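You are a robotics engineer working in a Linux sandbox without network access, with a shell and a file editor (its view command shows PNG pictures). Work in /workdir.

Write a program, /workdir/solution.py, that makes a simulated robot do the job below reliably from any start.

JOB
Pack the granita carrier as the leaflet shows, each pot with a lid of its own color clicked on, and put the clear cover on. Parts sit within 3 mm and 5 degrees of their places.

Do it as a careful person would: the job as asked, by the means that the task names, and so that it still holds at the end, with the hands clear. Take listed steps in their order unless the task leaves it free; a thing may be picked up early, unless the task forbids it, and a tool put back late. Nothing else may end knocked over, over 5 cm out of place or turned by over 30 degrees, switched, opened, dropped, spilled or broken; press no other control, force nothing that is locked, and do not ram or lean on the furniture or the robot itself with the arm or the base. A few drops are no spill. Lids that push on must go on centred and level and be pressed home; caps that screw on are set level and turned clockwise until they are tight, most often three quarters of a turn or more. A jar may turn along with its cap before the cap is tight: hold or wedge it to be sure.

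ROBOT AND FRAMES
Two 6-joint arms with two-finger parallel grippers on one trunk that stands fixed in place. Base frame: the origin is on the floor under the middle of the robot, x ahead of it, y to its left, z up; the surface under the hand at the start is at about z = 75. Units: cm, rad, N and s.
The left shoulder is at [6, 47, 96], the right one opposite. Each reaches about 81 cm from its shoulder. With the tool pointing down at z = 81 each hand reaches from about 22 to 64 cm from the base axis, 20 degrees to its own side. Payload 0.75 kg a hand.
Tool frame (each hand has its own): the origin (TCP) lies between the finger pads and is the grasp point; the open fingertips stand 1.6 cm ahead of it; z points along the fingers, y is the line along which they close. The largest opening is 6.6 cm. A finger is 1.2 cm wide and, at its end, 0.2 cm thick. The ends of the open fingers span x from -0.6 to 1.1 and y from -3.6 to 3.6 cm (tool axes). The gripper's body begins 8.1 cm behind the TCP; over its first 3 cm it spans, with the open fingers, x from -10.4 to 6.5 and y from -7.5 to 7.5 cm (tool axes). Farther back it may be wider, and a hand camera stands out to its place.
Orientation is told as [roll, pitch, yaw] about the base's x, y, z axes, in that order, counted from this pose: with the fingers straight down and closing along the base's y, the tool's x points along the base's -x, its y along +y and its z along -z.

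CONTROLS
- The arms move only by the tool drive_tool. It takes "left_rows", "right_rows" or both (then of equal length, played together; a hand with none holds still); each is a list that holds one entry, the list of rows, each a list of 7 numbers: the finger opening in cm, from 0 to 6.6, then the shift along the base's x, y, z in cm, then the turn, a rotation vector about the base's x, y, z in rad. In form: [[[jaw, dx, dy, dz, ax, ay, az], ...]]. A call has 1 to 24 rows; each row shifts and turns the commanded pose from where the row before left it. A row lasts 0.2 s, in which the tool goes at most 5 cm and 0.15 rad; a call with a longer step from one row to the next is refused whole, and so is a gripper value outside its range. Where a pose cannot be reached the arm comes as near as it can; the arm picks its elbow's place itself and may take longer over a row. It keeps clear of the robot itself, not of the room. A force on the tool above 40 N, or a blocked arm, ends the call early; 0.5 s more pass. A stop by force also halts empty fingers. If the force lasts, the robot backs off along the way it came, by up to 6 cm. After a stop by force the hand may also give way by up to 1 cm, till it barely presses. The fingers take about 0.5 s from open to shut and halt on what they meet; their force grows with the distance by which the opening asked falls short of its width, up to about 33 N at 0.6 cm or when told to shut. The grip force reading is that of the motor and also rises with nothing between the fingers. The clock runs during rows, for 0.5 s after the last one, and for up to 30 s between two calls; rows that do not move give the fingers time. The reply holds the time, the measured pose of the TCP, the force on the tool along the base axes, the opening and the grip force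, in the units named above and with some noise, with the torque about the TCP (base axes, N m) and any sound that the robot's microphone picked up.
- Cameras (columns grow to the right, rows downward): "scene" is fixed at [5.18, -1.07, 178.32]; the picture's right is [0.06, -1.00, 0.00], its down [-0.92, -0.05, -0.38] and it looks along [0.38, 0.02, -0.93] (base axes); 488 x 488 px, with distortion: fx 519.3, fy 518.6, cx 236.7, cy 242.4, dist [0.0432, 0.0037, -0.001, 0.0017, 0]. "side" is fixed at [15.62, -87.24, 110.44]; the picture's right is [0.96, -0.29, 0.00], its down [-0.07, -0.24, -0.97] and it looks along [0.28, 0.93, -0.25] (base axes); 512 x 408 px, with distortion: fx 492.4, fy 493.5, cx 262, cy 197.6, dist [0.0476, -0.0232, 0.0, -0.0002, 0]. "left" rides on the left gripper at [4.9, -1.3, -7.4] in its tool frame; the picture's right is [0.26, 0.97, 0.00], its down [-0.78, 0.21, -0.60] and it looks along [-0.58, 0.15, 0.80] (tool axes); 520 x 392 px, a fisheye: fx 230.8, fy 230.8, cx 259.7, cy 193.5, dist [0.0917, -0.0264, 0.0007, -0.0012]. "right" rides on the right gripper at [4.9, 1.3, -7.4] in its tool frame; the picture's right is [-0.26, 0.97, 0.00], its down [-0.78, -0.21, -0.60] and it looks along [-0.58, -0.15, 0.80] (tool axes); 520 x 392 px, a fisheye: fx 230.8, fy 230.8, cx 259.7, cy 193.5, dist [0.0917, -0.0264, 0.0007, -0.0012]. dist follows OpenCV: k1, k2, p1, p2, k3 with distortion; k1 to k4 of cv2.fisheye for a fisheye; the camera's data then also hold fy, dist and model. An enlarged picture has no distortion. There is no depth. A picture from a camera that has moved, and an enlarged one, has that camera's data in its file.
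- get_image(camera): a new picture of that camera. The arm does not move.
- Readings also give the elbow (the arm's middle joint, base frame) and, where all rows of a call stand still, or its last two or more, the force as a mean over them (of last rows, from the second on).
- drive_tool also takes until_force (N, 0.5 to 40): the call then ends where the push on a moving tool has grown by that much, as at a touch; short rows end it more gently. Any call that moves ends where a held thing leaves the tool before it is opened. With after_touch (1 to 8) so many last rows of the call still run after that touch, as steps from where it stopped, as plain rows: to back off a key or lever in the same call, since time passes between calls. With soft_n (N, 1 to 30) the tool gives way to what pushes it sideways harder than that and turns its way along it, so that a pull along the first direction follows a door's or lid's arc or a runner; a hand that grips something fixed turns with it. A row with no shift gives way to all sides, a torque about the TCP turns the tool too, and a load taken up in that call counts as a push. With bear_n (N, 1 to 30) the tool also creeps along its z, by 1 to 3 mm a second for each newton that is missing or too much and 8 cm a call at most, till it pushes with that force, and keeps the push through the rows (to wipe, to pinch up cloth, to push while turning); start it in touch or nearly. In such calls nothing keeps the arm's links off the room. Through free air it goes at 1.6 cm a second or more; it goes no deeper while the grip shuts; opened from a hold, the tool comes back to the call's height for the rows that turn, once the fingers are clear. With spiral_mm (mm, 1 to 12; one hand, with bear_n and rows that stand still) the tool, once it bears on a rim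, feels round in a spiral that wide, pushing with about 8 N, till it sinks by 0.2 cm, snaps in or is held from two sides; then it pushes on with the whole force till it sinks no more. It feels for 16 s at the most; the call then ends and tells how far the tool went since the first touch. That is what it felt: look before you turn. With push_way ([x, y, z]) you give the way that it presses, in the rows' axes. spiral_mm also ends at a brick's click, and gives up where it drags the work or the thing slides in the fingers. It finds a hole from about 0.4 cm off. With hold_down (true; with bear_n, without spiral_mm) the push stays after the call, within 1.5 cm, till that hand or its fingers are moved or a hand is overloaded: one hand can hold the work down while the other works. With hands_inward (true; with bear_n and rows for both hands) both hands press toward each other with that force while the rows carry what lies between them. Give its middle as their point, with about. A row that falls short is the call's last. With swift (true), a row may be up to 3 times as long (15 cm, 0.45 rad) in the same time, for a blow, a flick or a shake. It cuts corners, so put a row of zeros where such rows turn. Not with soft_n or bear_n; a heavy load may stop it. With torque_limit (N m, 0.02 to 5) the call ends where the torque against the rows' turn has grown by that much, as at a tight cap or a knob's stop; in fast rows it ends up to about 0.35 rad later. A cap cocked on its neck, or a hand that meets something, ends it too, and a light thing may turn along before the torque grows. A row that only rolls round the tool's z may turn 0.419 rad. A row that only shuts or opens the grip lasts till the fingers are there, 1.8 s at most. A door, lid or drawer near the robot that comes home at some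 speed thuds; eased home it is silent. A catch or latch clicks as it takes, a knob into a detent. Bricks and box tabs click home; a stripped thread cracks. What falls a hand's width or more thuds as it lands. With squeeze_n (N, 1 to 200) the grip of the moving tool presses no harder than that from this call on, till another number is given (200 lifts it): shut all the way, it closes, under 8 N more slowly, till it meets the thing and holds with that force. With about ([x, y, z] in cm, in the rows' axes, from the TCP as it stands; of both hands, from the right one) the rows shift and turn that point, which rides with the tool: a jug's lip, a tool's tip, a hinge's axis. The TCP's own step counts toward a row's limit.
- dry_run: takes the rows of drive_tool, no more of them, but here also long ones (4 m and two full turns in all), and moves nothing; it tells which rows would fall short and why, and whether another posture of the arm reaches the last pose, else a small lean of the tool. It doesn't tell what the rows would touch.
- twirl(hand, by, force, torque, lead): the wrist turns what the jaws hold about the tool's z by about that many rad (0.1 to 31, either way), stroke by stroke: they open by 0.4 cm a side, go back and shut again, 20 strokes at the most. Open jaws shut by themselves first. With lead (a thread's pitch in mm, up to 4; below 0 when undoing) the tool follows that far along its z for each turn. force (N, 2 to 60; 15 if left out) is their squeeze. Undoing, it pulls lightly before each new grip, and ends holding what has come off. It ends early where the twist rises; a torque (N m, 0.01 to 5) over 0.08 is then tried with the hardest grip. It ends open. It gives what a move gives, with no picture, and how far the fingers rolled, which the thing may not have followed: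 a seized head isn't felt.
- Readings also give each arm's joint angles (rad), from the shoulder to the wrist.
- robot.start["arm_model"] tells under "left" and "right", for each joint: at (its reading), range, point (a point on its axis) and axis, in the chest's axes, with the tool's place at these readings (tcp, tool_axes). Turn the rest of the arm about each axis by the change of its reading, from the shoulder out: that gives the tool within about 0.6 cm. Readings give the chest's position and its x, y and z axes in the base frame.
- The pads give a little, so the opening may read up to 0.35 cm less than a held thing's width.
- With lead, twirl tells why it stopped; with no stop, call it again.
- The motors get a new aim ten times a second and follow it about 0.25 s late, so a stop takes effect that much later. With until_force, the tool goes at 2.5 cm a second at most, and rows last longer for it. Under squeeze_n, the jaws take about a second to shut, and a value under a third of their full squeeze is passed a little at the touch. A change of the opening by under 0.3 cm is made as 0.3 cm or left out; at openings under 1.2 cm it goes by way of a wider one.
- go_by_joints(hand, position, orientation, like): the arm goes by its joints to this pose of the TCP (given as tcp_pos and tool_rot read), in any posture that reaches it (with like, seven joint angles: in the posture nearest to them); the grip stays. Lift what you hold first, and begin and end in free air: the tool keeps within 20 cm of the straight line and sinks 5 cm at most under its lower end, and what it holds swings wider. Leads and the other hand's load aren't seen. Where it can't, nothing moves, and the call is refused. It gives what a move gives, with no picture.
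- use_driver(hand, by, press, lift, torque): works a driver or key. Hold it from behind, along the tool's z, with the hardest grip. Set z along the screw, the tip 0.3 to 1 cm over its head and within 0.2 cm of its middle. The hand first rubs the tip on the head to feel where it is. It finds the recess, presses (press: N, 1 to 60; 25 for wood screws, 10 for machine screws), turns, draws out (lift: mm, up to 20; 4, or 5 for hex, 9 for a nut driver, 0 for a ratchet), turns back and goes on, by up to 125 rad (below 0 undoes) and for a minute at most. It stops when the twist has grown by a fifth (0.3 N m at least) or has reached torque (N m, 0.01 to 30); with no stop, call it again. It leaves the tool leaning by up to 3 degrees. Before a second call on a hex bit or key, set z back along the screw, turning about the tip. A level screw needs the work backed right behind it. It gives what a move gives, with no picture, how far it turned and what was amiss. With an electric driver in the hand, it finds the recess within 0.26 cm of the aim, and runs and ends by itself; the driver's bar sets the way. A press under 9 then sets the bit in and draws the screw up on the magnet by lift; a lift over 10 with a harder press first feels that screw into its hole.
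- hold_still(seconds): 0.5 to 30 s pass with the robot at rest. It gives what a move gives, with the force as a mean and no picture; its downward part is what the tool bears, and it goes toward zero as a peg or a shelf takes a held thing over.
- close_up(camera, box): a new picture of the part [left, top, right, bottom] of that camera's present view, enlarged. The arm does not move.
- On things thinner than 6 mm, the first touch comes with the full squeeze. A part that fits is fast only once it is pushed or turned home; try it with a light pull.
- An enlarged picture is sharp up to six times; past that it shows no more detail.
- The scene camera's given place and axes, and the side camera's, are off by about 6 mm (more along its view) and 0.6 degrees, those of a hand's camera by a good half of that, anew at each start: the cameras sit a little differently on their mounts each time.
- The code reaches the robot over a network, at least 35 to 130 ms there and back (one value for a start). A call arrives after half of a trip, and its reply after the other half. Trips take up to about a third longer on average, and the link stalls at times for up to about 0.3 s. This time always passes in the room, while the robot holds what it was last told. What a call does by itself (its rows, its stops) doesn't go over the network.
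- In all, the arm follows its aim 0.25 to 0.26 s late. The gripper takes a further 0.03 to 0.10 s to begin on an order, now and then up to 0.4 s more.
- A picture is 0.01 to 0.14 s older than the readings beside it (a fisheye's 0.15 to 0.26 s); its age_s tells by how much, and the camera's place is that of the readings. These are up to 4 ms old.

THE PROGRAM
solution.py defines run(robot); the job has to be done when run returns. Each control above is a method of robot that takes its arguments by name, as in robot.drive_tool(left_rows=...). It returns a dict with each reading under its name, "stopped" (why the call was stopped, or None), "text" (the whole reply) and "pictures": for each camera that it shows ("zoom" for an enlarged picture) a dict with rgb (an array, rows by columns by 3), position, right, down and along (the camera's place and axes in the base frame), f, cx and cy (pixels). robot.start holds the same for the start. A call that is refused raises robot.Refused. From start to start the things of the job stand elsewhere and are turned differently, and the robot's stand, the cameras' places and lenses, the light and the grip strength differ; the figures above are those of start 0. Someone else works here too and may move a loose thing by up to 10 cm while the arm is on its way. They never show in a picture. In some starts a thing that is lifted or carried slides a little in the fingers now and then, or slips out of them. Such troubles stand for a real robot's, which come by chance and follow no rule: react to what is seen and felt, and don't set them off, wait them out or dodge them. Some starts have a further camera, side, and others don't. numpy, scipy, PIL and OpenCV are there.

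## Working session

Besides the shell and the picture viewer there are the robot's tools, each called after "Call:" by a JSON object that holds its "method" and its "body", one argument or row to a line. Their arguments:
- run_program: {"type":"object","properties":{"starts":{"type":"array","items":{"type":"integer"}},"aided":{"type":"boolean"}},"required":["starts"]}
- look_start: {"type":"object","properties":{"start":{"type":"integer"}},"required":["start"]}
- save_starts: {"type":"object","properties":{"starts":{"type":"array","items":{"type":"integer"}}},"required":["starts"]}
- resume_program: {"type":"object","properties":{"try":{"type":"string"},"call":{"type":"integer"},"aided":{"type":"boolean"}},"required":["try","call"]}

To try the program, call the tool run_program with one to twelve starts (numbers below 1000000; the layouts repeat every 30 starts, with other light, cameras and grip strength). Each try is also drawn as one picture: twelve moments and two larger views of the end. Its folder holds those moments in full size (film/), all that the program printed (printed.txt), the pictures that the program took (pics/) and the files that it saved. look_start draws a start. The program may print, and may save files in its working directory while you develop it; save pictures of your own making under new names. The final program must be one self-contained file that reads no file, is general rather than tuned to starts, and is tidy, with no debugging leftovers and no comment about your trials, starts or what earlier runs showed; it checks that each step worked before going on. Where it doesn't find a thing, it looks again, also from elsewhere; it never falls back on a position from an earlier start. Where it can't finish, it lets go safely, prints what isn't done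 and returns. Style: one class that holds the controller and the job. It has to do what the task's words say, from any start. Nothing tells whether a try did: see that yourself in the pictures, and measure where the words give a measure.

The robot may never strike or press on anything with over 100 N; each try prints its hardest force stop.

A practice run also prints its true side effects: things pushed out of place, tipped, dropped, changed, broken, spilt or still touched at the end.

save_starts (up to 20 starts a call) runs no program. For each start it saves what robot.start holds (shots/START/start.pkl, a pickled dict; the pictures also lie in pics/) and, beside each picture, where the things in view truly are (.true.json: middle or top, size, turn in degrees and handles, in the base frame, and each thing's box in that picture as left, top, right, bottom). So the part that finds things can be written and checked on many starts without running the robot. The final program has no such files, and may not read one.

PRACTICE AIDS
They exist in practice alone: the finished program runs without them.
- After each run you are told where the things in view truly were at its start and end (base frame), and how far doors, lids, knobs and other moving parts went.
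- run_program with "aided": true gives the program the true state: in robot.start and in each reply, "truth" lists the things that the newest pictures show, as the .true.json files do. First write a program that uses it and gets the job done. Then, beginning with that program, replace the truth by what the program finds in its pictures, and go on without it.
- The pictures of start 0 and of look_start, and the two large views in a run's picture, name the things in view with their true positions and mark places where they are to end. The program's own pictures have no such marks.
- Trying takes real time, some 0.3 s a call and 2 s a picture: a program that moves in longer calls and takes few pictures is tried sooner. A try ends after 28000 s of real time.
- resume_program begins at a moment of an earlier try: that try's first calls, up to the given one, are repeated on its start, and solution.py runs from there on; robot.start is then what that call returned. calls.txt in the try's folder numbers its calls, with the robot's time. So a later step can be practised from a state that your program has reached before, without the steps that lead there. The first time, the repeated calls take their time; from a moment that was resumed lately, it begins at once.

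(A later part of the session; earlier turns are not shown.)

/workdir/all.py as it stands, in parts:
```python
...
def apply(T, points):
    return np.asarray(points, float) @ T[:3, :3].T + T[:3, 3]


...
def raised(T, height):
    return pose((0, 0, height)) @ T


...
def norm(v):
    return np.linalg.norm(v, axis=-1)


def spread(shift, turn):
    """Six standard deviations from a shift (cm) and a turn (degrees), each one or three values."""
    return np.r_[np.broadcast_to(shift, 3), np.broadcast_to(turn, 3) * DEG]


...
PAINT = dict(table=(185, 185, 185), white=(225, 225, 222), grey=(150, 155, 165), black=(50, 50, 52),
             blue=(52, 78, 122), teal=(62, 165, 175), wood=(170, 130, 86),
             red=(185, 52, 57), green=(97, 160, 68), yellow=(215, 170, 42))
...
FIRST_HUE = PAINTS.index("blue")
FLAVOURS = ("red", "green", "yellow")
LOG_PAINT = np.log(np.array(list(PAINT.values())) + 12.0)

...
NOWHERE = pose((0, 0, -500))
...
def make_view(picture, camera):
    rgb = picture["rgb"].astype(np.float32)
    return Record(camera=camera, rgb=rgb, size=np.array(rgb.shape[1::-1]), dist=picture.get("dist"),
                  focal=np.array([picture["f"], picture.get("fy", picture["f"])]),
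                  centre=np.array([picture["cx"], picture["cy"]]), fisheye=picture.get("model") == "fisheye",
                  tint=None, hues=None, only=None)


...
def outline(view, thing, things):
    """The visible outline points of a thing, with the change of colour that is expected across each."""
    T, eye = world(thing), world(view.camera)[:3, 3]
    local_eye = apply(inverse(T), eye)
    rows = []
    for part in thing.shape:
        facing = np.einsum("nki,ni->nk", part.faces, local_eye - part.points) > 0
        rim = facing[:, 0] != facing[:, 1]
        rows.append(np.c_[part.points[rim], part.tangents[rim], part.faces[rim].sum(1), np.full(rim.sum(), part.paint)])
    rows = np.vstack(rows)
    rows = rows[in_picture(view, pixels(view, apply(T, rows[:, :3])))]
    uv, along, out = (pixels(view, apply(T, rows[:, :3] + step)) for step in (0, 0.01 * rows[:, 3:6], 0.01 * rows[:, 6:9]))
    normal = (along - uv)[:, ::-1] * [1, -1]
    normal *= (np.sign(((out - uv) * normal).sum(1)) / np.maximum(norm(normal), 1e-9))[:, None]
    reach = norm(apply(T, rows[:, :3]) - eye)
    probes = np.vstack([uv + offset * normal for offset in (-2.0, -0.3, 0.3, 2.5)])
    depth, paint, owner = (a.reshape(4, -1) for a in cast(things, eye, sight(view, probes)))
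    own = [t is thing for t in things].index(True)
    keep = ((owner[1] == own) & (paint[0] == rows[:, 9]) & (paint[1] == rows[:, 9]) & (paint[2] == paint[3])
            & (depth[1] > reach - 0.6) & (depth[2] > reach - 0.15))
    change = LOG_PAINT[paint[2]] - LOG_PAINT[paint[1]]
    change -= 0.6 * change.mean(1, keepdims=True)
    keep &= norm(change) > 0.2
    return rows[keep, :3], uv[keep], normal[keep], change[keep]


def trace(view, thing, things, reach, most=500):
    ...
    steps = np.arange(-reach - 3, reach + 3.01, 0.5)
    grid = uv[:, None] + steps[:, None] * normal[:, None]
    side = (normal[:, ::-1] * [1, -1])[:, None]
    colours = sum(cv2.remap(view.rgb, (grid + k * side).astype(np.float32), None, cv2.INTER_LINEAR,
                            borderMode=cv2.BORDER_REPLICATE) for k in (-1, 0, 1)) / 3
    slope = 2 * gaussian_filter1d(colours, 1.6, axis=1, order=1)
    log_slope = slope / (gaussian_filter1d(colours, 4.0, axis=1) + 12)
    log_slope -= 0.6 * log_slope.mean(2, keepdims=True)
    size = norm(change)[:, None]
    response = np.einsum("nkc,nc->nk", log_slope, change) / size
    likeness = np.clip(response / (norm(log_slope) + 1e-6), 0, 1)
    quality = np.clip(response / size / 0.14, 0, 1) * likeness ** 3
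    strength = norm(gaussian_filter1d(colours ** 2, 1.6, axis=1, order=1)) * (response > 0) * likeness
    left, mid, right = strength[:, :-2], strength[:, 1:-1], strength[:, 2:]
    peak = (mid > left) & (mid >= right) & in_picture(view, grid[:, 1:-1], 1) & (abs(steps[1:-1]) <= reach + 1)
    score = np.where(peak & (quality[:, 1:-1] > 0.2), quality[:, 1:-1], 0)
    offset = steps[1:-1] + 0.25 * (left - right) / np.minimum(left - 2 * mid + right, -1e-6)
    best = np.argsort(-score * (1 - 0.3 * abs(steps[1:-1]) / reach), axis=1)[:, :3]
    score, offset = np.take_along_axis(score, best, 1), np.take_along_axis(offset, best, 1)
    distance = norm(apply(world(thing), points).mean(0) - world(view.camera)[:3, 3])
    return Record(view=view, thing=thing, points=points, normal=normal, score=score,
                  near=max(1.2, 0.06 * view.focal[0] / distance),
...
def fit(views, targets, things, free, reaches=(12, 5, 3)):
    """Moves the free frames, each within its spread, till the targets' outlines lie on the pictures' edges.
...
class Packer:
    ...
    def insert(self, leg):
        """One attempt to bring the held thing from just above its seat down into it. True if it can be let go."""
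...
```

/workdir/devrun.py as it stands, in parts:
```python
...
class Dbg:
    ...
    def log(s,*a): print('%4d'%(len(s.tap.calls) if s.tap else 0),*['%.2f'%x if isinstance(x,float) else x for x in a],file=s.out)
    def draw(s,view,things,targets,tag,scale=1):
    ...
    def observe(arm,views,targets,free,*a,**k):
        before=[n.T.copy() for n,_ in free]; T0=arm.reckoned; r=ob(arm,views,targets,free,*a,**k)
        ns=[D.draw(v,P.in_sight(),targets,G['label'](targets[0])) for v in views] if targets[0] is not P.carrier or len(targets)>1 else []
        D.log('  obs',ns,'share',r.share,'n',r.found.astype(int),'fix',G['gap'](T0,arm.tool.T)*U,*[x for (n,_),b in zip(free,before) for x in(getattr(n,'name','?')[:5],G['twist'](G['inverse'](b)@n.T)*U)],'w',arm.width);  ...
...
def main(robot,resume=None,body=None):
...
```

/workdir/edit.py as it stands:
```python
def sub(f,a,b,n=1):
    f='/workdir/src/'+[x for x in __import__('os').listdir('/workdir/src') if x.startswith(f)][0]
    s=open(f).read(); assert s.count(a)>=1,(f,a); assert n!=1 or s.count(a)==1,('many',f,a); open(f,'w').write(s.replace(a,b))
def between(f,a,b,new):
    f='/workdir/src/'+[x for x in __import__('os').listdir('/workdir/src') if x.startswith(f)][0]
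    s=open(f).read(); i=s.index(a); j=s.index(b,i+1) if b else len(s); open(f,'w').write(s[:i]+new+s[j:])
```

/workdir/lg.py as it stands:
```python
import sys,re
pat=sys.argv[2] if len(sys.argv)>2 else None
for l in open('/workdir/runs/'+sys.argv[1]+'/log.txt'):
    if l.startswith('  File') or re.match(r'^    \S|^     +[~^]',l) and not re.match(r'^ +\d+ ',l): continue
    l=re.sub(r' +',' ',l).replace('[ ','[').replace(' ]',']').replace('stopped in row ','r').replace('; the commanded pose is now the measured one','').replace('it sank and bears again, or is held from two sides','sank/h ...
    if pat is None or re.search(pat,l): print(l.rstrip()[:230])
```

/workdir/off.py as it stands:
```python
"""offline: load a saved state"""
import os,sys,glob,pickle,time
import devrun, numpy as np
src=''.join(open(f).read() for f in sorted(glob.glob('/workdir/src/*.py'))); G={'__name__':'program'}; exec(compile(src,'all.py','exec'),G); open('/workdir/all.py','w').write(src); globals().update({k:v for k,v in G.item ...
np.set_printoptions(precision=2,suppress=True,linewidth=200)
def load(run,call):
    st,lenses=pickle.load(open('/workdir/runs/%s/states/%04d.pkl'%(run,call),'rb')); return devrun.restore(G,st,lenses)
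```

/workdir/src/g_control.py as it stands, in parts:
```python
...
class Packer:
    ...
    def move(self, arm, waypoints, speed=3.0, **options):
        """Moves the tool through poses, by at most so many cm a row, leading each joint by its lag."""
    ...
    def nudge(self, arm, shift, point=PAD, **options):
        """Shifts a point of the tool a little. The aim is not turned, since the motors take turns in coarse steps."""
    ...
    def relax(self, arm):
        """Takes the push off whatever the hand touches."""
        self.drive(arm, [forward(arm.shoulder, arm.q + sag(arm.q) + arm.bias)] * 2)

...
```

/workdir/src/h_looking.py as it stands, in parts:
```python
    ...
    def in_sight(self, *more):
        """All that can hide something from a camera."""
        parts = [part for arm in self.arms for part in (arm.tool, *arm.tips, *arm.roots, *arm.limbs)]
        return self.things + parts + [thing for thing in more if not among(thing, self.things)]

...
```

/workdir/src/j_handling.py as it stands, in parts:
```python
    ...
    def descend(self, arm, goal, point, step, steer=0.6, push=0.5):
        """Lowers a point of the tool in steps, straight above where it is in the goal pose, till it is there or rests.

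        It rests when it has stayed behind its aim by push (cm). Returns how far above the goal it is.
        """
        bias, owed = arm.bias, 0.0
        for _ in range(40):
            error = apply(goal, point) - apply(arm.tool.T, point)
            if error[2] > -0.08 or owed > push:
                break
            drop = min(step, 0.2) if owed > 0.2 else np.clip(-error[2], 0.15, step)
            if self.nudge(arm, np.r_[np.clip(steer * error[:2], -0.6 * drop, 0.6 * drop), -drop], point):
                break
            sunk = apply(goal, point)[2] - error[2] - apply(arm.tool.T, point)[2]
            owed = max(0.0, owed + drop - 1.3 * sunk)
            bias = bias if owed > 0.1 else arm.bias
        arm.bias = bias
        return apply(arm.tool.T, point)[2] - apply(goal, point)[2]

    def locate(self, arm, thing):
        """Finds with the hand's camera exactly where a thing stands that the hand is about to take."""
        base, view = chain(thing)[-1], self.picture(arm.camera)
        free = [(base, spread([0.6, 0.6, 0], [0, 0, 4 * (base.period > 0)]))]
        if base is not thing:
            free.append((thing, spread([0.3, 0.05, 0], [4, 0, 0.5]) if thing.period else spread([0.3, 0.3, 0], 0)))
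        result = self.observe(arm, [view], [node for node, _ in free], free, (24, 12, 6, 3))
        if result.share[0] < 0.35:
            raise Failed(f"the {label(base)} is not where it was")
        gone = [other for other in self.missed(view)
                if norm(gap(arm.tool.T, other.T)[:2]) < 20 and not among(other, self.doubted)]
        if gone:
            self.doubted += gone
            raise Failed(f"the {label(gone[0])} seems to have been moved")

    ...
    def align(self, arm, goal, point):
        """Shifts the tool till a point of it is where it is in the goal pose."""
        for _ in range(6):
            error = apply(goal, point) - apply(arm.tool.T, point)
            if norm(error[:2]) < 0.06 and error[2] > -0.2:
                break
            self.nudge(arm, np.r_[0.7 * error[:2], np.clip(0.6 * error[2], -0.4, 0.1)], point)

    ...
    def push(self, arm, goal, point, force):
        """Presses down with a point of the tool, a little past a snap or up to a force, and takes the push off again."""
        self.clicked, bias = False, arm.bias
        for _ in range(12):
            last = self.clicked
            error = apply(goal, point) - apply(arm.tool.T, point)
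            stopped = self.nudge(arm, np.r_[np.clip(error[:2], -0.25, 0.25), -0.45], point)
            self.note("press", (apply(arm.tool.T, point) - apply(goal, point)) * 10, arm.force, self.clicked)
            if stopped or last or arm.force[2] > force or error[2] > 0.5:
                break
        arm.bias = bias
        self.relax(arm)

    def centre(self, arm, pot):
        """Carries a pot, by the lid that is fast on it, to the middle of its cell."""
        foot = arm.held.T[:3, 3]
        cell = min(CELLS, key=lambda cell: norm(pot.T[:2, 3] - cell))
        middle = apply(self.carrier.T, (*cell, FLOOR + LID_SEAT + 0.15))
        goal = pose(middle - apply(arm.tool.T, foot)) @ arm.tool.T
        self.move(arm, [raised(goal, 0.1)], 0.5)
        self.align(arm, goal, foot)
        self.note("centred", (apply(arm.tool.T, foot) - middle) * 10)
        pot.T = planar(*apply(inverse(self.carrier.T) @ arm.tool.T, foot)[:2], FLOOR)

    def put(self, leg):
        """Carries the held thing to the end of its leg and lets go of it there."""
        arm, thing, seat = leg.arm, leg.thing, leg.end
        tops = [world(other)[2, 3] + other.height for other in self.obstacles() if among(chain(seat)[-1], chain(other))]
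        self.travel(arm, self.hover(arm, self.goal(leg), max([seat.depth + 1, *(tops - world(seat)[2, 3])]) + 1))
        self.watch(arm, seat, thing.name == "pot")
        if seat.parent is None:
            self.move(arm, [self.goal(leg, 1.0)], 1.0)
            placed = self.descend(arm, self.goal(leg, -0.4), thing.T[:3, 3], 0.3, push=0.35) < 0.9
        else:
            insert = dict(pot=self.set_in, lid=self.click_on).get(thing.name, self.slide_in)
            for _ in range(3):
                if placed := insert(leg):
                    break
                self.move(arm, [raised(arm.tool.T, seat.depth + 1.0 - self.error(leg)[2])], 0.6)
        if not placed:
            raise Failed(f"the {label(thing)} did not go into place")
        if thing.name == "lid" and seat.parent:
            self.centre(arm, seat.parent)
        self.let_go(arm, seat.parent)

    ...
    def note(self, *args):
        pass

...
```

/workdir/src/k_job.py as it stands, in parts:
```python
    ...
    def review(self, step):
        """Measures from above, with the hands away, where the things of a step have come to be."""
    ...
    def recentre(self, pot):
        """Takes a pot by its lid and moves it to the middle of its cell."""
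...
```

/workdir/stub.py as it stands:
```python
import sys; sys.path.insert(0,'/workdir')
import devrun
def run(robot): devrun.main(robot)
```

View /workdir/pics/m.png

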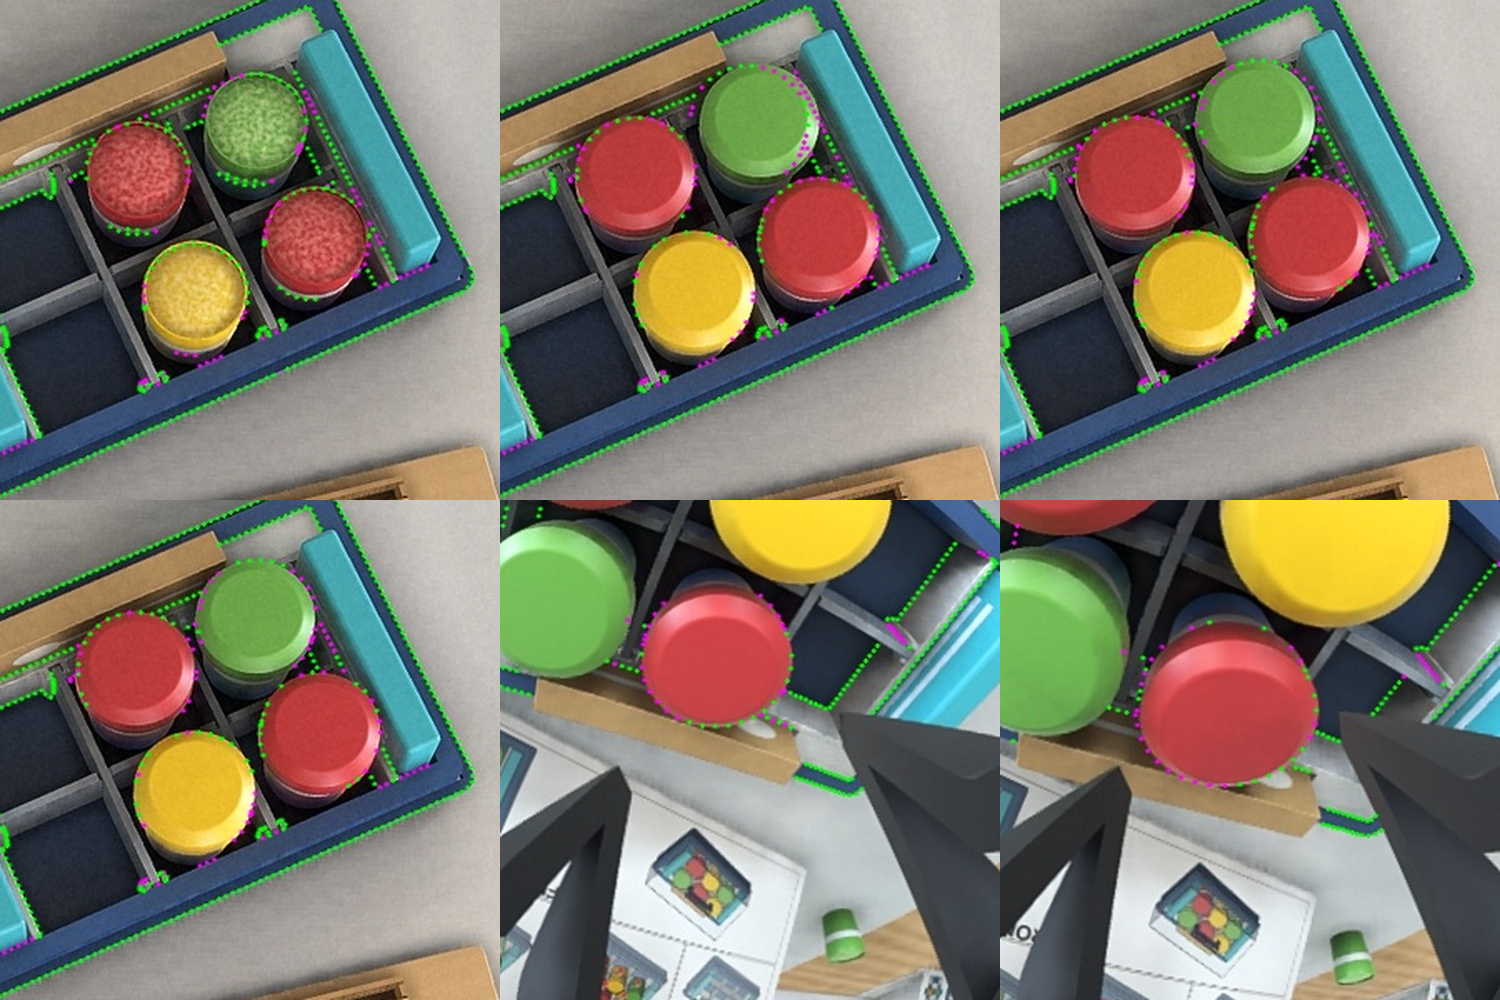

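```bash
cd /workdir && python3 - <<'EOF'
from edit import *
sub('d_','''    change = LOG_PAINT[paint[2]] - LOG_PAINT[paint[1]]
    change -= 0.6 * change.mean(1, keepdims=True)
    keep &= norm(change) > 0.2
''','''    shaded = np.where(paint[1, :, None] >= FIRST_HUE, LOG_SHADE[paint[2]], LOG_PAINT[paint[2]])
    change = np.stack([LOG_PAINT[paint[2]], shaded], 1) - LOG_PAINT[paint[1], None]
    change -= 0.6 * change.mean(2, keepdims=True)
    keep &= (norm(change[:, 0]) > 0.2) & (paint[1] != paint[2])
''')
sub('d_','''with the change of colour that is expected across each."""''','''with the change of colour expected across each, in light and in shade."""''')
sub('d_','''    size = norm(change)[:, None]
    response = np.einsum("nkc,nc->nk", log_slope, change) / size
    likeness = np.clip(response / (norm(log_slope) + 1e-6), 0, 1)
    quality = np.clip(response / size / 0.14, 0, 1) * likeness ** 3
    strength = norm(gaussian_filter1d(colours ** 2, 1.6, axis=1, order=1)) * (response > 0) * likeness
''','''    size = norm(change).T[..., None]
    response = np.einsum("nkc,nvc->vnk", log_slope, change) / size
    likeness = np.clip(response / (norm(log_slope) + 1e-6), 0, 1)
    quality = (np.clip(response / np.maximum(size, 0.2) / 0.14, 0, 1) * likeness ** 3).max(0)
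    strength = norm(gaussian_filter1d(colours ** 2, 1.6, axis=1, order=1)) * likeness.max(0)
''')
sub('b_','''LOG_PAINT = np.log(np.array(list(PAINT.values())) + 12.0)''','''LOG_PAINT, LOG_SHADE = (np.log(light * np.array(list(PAINT.values())) + 12) for light in (1.0, 0.25))''')
EOF
cat >> off.py <<'EOF'
import json
def pic(run,call,camera):
    f=glob.glob('/workdir/runs/%s/pics/%03d_*.json'%(run,call))[0]; p=json.load(open(f)); p['rgb']=cv2.imread(f[:-4]+'png')[:,:,::-1].copy()
    v=make_view(p,camera); v.tint=camera.tint; return v
class Drawer(devrun.Dbg):
    def __init__(s): s.G=G; s.n=0; os.makedirs('dbg',exist_ok=True)
def sheet(ims,cols):
    h=max(i.shape[0] for i in ims); w=max(i.shape[1] for i in ims); W=np.zeros(((len(ims)+cols-1)//cols*h,cols*w,3),np.uint8)
    for k,i in enumerate(ims): W[k//cols*h:k//cols*h+i.shape[0],k%cols*w:k%cols*w+i.shape[1]]=i
    cv2.imwrite('/workdir/pics/m.png',W)
def drawn(view,things,targets,scale=1):
    D=Drawer(); return cv2.imread('dbg/%03d.jpg'%D.draw(view,things,targets,'',scale))
EOF
ls runs/025_start5/pics | grep zoom.png | tr '\n' ' '
cat > t28.py <<'EOF'
from off import *
ims=[]
for call,n in ((581,584),(770,773),(803,806),(841,844),(861,864)):
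    P=load('025_start5',call)
    for a in P.arms: a.tool.T=NOWHERE; a.limbs[0].T=a.limbs[1].T=NOWHERE
    view=pic('025_start5',n,P.scene); things=[s.filled for s in P.steps[P.done]]
    movers=[t.parent if t.name=='lid' else t for t in things]
    r=fit([view],[P.carrier,*things],P.in_sight(),[(P.carrier,spread([.3,.3,0],[0,0,1])),*((t,t.play) for t in movers)],(10,5,3))
    print(r.share,np.array([t.T[:2,3] for t in movers]).ravel()); ims.append(drawn(view,P.in_sight(),things,1.6)[160:720,200:720])
sheet(ims[:2]+ims[4:],3)
EOF
python3 t28.py
```

```text
636_zoom.png 639_zoom.png 655_zoom.png 692_zoom.png 738_zoom.png 805_zoom.png 833_zoom.png 867_zoom.png 906_zoom.png 926_zoom.png 940_zoom.png 957_zoom.png 961_zoom.png Traceback (most recent call last):
  File "/workdir/t28.py", line 6, in <module>
    view=pic('025_start5',n,P.scene); things=[s.filled for s in P.steps[P.done]]
  File "/workdir/off.py", line 10, in pic
    f=glob.glob('/workdir/runs/%s/pics/%03d_*.json'%(run,call))[0]; p=json.load(open(f)); p['rgb']=cv2.imread(f[:-4]+'png')[:,:,::-1].copy()
      ~~~~~~~~~~~~~~~~~~~~~~~~~~~~~~~~~~~~~~~~~~~~~~~~~~~~~~~~~^^^
IndexError: list index out of range
```

```bash
cd /workdir && sed -i 's/((581,584),(770,773),(803,806),(841,844),(861,864))/((581,639),(770,833),(803,867),(841,906),(861,926))/' t28.py && python3 t28.py
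```

```text
[0.9  0.9  0.92 0.88 0.78] [ 5.98  2.01  6.14 -4.06  0.1   2.13  0.03 -4.21]
[0.92 0.75 0.83 0.76 0.8 ] [ 6.01  1.83  6.15 -4.18 -0.19  1.91 -0.02 -4.15]
[0.91 0.8  0.76 0.76 0.74] [ 5.91  2.07  5.77 -3.97 -0.19  1.91 -0.03 -4.15]
[0.92 0.8  0.86 0.74 0.72] [ 5.91  2.07  6.29 -4.01 -0.22  2.15 -0.03 -4.16]
[0.93 0.79 0.87 0.86 0.78] [ 5.91  2.07  6.29 -4.01 -0.11  2.09 -0.02 -4.16]
```

View /workdir/pics/m.png

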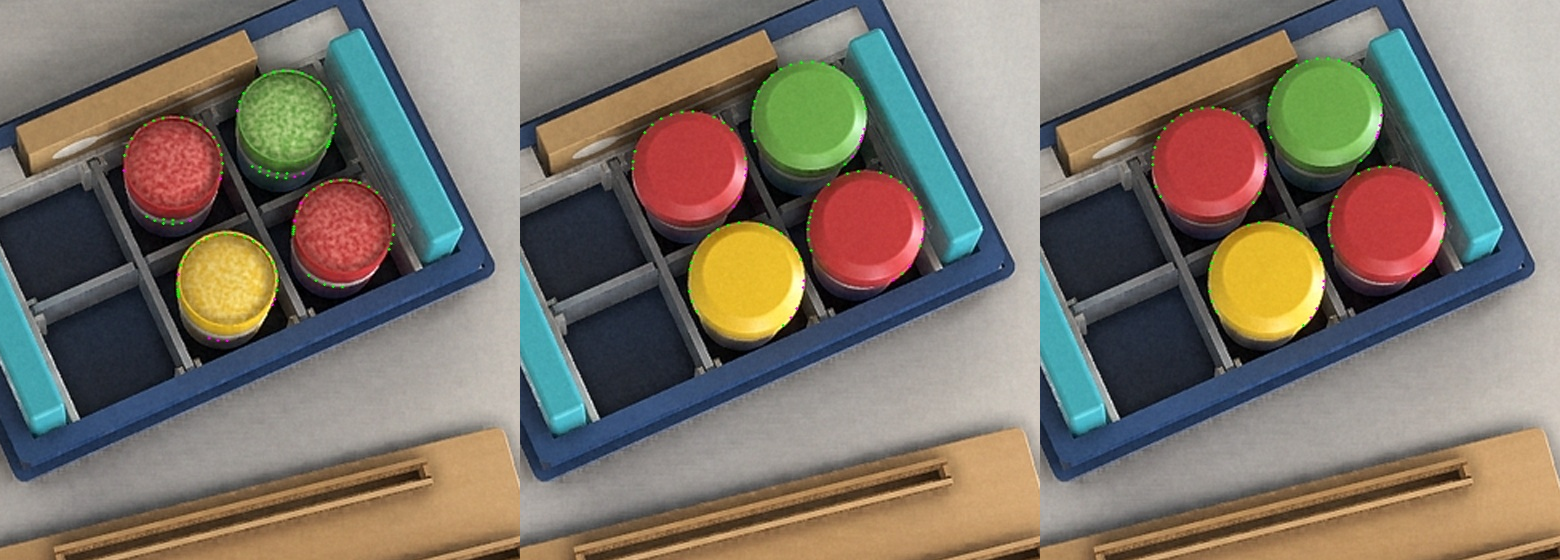

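```bash
cd /workdir && python3 - <<'EOF'
from edit import *
sub('j_','''        self.move(arm, [raised(goal, 0.1)], 0.5)
        self.align(arm, goal, foot)
''','''        for _ in range(3):
            rise = apply(goal, foot)[2] - apply(arm.tool.T, foot)[2]
            if rise > 0.03:
                self.nudge(arm, np.array([0, 0, min(rise + 0.1, 0.3)]), foot)
                self.note("lifted", (apply(arm.tool.T, foot) - middle) * 10)
        self.align(arm, goal, foot)
''')
EOF
cat > solution.py <<'EOF'
import sys; sys.path.insert(0,'/workdir')
import devrun, numpy as np
def body(G,P,D):
    step=P.steps[5]; P.review(step)
    for k in range(3):
        for s in step:
            D.log('POT',s.filled.parent.T[:2,3]); P.recentre(s.filled.parent)
            D.log('heading',G['yaw_of'](G['inverse'](P.carrier.T)@P.arms[1].tool.T)*57.3,'tilt',P.arms[1].tool.T[2,:3]*57.3)
        P.review(step)
def run(robot): devrun.main(robot,resume='/workdir/runs/025_start5/states/0770.pkl',body=body)
EOF
```

```text
(no output)
```

Call:
{"method": "resume_program", "body": {
  "try": "025_start5",
  "call": 770
}}

```text
start 5: the program ran to its end; ended at 1331 s after 218 calls; force stops 0; side effects: none; picture: runs/026_start5/film.png
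truly, at the start (base frame, cm): carrier base middle [51.3, -13.9, 77.1], turned -79.0 degrees; long divider middle [36.9, -13.0, 77.8], turned -90.0 degrees; short divider middle [32.1, -6.4, 77.8], turned -90.0 degrees; freezer pack middle [40.1, -31.5, 78.1], turned 172.0 degrees; short divider middle [32.1, -19.6, 77.8], turned -90.0 degrees; freezer pack middle [54.7, -30.8, 78.1], turned -5.0 degrees; spoon packet middle [33.5, -42.5, 77.8], turned 92.0 degrees; granita pot middle [60.7, 30.4, 77.7], turned -150.0 degrees; granita pot middle [59.3, 12.1, 77.7], turned 84.0 degrees; granita pot middle [74.6, 20.4, 77.7], turned -102.0 degrees; granita pot middle [49.7, 9.8, 77.7], turned -168.0 degrees; granita pot middle [50.1, 28.3, 77.7], turned -87.0 degrees; granita pot middle [61.3, 22.6, 77.7], turned -68.0 degrees; carrier cover middle [49.5, -43.9, 79.3], turned -1.0 degrees; pot lid middle [49.0, 18.3, 75.8], turned 6.0 degrees; pot lid middle [29.7, 6.0, 75.8], turned 142.0 degrees
truly, at the end (base frame, cm): carrier base middle [51.3, -13.8, 77.1], turned -79.0 degrees; long divider middle [50.3, -14.0, 77.6], turned -79.0 degrees; short divider middle [50.9, -16.9, 77.6], turned -169.0 degrees; freezer pack middle [48.3, -4.0, 79.1], turned -170.0 degrees; short divider middle [49.7, -11.1, 77.6], turned -169.0 degrees; freezer pack middle [52.2, -24.0, 79.1], turned 11.0 degrees; spoon packet middle [57.3, -12.7, 78.8], turned -79.0 degrees; granita pot middle [60.7, 30.4, 77.7], turned -150.0 degrees; granita pot middle [48.4, -20.7, 78.7], turned 16.0 degrees; granita pot middle [74.6, 20.4, 77.7], turned -102.0 degrees; granita pot middle [54.3, -19.5, 78.7], turned 84.0 degrees; granita pot middle [47.2, -14.6, 78.7], turned 157.0 degrees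; granita pot middle [53.3, -13.6, 78.7], turned -114.0 degrees; carrier cover middle [49.5, -43.9, 79.3], turned -1.0 degrees; pot lid middle [49.0, 18.3, 75.8], turned 6.0 degrees; pot lid middle [48.4, -20.7, 81.7], turned 44.0 degrees
```

```bash
cd /workdir && python3 lg.py 026_start5 | grep -v 'show' | sed 's/obs.*fix/fix/' | cut -c1-140
```

```text
 3 REVIEW [0.92 0.8 0.88 0.79 0.72] [5.91 2.16 1. 6.16 -4.17 1. -0.06 1.84 1. 0.05 -4.23 1.]
 3 POT [5.91 2.16]
 5 fix [-0.01 0.07 1.23 0.09 0.06 -0.] carri [1.13 -0.04 -0. 0. -0. 0.08] lid [-0.46 0.05 -0. 0. 0. -0.] w 6.17
 7 fix [0.02 -0.02 0.63 0.08 0.09 0.] carri [-0.39 -0.22 -0. 0. -0. -0.09] lid [-0.15 0.05 -0. -0. 0. -0.] w 6.17
 15 gripped [0.01 -0.04 -0.01] 5.25
 16 lifted [1.71 1.17 -0.79]
 17 lifted [2.09 1.26 1.09]
 18 centred [0.01 0.26 0.29]
 20 heading -29.88 tilt [-6.76 0.54 -56.9]
 20 POT [6.16 -4.17]
 22 fix [0.03 0.03 0.69 -0.1 -0.01 0.] carri [0.41 -0.49 -0. 0. 0. -0.2] lid [-1.11 0.73 -0. -0. -0. 0.] w 6.24
 24 fix [0.01 -0.03 1.08 0.06 -0.02 -0.] carri [-0.55 -0.11 -0. 0. -0. 0.13] lid [0.59 0.13 -0. -0. 0. -0.] w 6.24
 31 gripped [-0.04 0. -0.06] 5.26
 32 lifted [-0.83 0.2 0.86]
 34 centred [-0.26 0.07 -0.36]
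 36 heading -140.02 tilt [-28.51 -0.48 -49.7]
 36 POT [-0.06 1.84]
 38 fix [-0.03 -0.04 0.12 -0.09 0.11 0.] carri [-0.49 0.64 0. 0. 0. -0.03] lid [-0.84 -0.01 -0. 0. 0. -0.] w 6.17
 40 fix [0.05 0.04 1.23 -0.03 -0.09 -0.] carri [0.46 -0.9 -0. -0. 0. 0.06] lid [-0.18 0. -0. 0. 0. -0.] w 6.17
 46 gripped [0.02 0.08 -0.05] 5.26
 47 lifted [-1.93 0.19 0.27]
 48 centred [-0.35 0.18 0.57]
 50 heading -130.17 tilt [-21.67 -0.57 -53.04]
 50 POT [0.05 -4.23]
 52 fix [-0. 0.02 0.5 0.13 0.22 0.] carri [0.31 0.02 0. 0. -0. 0.05] lid [-0.5 -0.34 -0. 0. 0. -0.] w 6.16
 54 fix [0.01 0. 0.58 0.04 0.31 -0.] carri [0.02 -0.09 -0. 0. -0. 0.01] lid [0.2 -0.05 -0. 0. 0. -0.] w 6.16
 62 gripped [-0.13 0. -0.15] 5.26
 63 lifted [-0.85 -0.61 1.77]
 66 centred [-0.08 0.17 0.07]
 68 heading -39.73 tilt [-6.31 -0.14 -56.95]
 71 REVIEW [0.91 0.83 0.83 0.78 0.68] [5.96 1.84 1. 6.11 -4.26 1. 0.09 1.91 1. 0.06 -4.33 1.]
 71 POT [5.96 1.84]
 73 fix [0.07 0.05 0.84 0.07 0.07 -0.01] carri [0.6 -1.22 -0. 0. -0. 0.17] lid [-0.17 0.3 -0. 0. 0. -0.] w 6.17
 75 fix [-0.02 -0.01 0.64 0.01 -0.08 0.] carri [-0.06 0.31 -0. -0. 0. -0.05] lid [-0.43 -0.02 -0. 0. 0. -0.] w 6.17
 82 gripped [-0.01 0.02 -0.04] 5.25
 83 lifted [-1.07 0.6 0.69]
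 85 centred [0.38 -0.32 0.08]
 87 heading -140.25 tilt [-7.11 -0.44 -56.86]
 87 POT [6.11 -4.26]
 89 fix [-0.05 0.1 0.82 -0.06 0. 0.01] carri [1.72 0.44 -0. 0. 0. -0.36] lid [-1.46 0.74 -0. -0. -0. 0.] w 6.15
 91 fix [0.03 -0.04 1.27 -0.09 0.26 -0.] carri [-0.74 -0.35 -0. 0. 0. -0.13] lid [0.32 0.46 -0. -0. 0. -0.] w 6.15
 100 gripped [-0.04 0.03 0.06] 5.26
 101 lifted [-1.4 0.47 1.6]
 106 centred [-0.11 -0.17 -0.03]
 108 heading -139.85 tilt [-28.61 -1.01 -49.64]
 108 POT [0.09 1.91]
 110 fix [-0.01 -0.09 0.38 -0.04 0.02 -0.] carri [-1.34 0.47 -0. 0. 0. 0.37] lid [-1.04 0.04 -0. 0. 0. 0.] w 6.16
 112 fix [0.1 0.01 2.67 0.09 -0.2 -0.] carri [-0.13 -1.68 0. -0. -0. 0.18] lid [-0.34 0.05 -0. 0. 0. 0.] w 6.16
 119 gripped [0.07 -0.07 -0.06] 5.25
 120 lifted [-0.93 -0.25 -1.4]
 121 lifted [-1.08 -0.55 0.61]
 127 centred [0.05 -0.11 -0.29]
 129 heading -130.03 tilt [-28.52 -0.32 -49.7]
 129 POT [0.06 -4.33]
 131 fix [-0.07 0.04 0.57 0.12 0.22 0.] carri [0.85 0.92 0. 0. -0. -0.17] lid [-0.36 -0.25 -0. 0. 0. -0.] w 6.15
 133 fix [-0.02 -0.01 0.62 -0.06 0.28 -0.] carri [-0.03 0.35 0. 0. 0. 0.07] lid [0.05 0.02 -0. 0. 0. -0.] w 6.15
 139 gripped [-0.02 -0.08 -0.1] 5.26
 140 lifted [-2.55 -0.6 0.75]
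 142 centred [-0.3 -0.31 -0.88]
 144 heading -40.02 tilt [-6.57 0.06 -56.92]
 147 REVIEW [0.9 0.77 0.92 0.84 0.68] [6.17 1.85 1. 6.2 -4.19 1. 0.18 1.97 1. 0.03 -4.25 1.]
 147 POT [6.17 1.85]
 149 fix [0.05 0.04 0.88 -0.01 -0.01 -0.01] carri [0.5 -0.83 -0. -0. 0. 0.21] lid [-0.48 0.18 -0. 0. 0. -0.] w 6.16
 151 fix [-0.01 -0.01 0.68 0.08 -0.1 0.] carri [-0.16 0.14 -0. -0. -0. -0.13] lid [-0.3 -0.02 -0. -0. 0. -0.] w 6.16
 159 gripped [-0.05 0.11 -0.13] 5.25
 160 lifted [-1.55 -0.8 1.6]
 162 centred [-0.36 0.3 0.2]
 164 heading -139.63 tilt [-14.79 -0.39 -55.36]
 164 POT [6.2 -4.19]
 166 fix [-0.02 0.08 1.08 -0.07 0.07 0.01] carri [1.3 0.06 -0. 0. 0. -0.32] lid [-1.12 0.87 -0. -0. 0. 0.] w 6.15
 168 fix [0. -0.01 1.93 -0.05 0.13 0.] carri [-0.12 -0.04 -0. 0. 0. -0.07] lid [0.43 0.39 -0. -0. 0. -0.] w 6.15
 178 gripped [-0.09 -0.1 -0.14] 5.26
 179 lifted [-1.43 -1.05 -1.52]
 180 lifted [-0.66 -0.35 2.1]
 181 centred [0.16 -0.32 0.99]
 183 heading -140.19 tilt [-28.47 -0.66 -49.72]
 183 POT [0.18 1.97]
 185 fix [0. -0.08 0.54 -0.03 -0.02 -0.] carri [-1.28 0.21 -0. -0. 0. 0.45] lid [-0.92 -0.01 -0. 0. 0. 0.] w 6.17
 187 fix [0. 0. 0.74 0.04 -0.13 0.] carri [0.07 -0.05 -0. -0. -0. -0.24] lid [-0.18 -0.14 -0. 0. 0. -0.] w 6.17
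 194 gripped [-0.06 0.02 -0.1] 5.25
 195 lifted [-0.17 -1.46 -0.21]
 197 centred [-0.28 0.02 -0.41]
 199 heading -129.86 tilt [-28.68 -0.3 -49.6]
 199 POT [0.03 -4.25]
 201 fix [0.03 0.04 0.71 0.02 0.27 -0.] carri [0.6 -0.62 -0. 0. -0. 0.22] lid [-0.34 -0.29 -0. 0. 0. -0.] w 6.15
 203 fix [-0.01 -0. 0.6 -0.09 0.26 -0.] carri [-0.05 0.13 -0. 0. 0. 0.01] lid [0.09 0.11 -0. 0. 0. -0.] w 6.15
 209 gripped [0.09 -0.11 -0.] 5.26
 210 lifted [-2.82 -0.63 -0.22]
 213 centred [-0.06 -0.5 0.07]
 215 heading -40.23 tilt [-6.74 0.48 -56.9]
 218 REVIEW [0.92 0.81 0.83 0.81 0.76] [6.09 1.87 1. 6.19 -4.17 1. 0.12 1.89 1. -0.02 -4.2 1.]
 218 END t 159
```

```bash
cd /workdir && python3 - <<'EOF'
from edit import *
sub('j_','''        if base is not thing:
            free.append((thing, spread([0.3, 0.05, 0], [4, 0, 0.5]) if thing.period else spread([0.3, 0.3, 0], 0)))
        result = self.observe(arm, [view], [node for node, _ in free], free, (24, 12, 6, 3))
''','''        if base is not thing:
            free = free + [(thing, spread([0.3, 0.05, 0], [4, 0, 0.5]))] if thing.period else [(base, spread([0.4, 0.4, 0], 0))]
        result = self.observe(arm, [view], [node for node, _ in free] if thing.period else [thing], free, (24, 12, 6, 3))
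''')
sub('j_','''                self.note("lifted", (apply(arm.tool.T, foot) - middle) * 10)
''','')
sub('j_','''            self.note("press", (apply(arm.tool.T, point) - apply(goal, point)) * 10, arm.force, self.clicked)
''','')
sub('j_','''        arm.bias = bias
        self.relax(arm)

''','''        self.note("press", (apply(arm.tool.T, point) - apply(goal, point)) * 10, arm.force, self.clicked)
        arm.bias = bias
        self.relax(arm)

''')
EOF
cp stub.py solution.py
```

```text
(no output)
```

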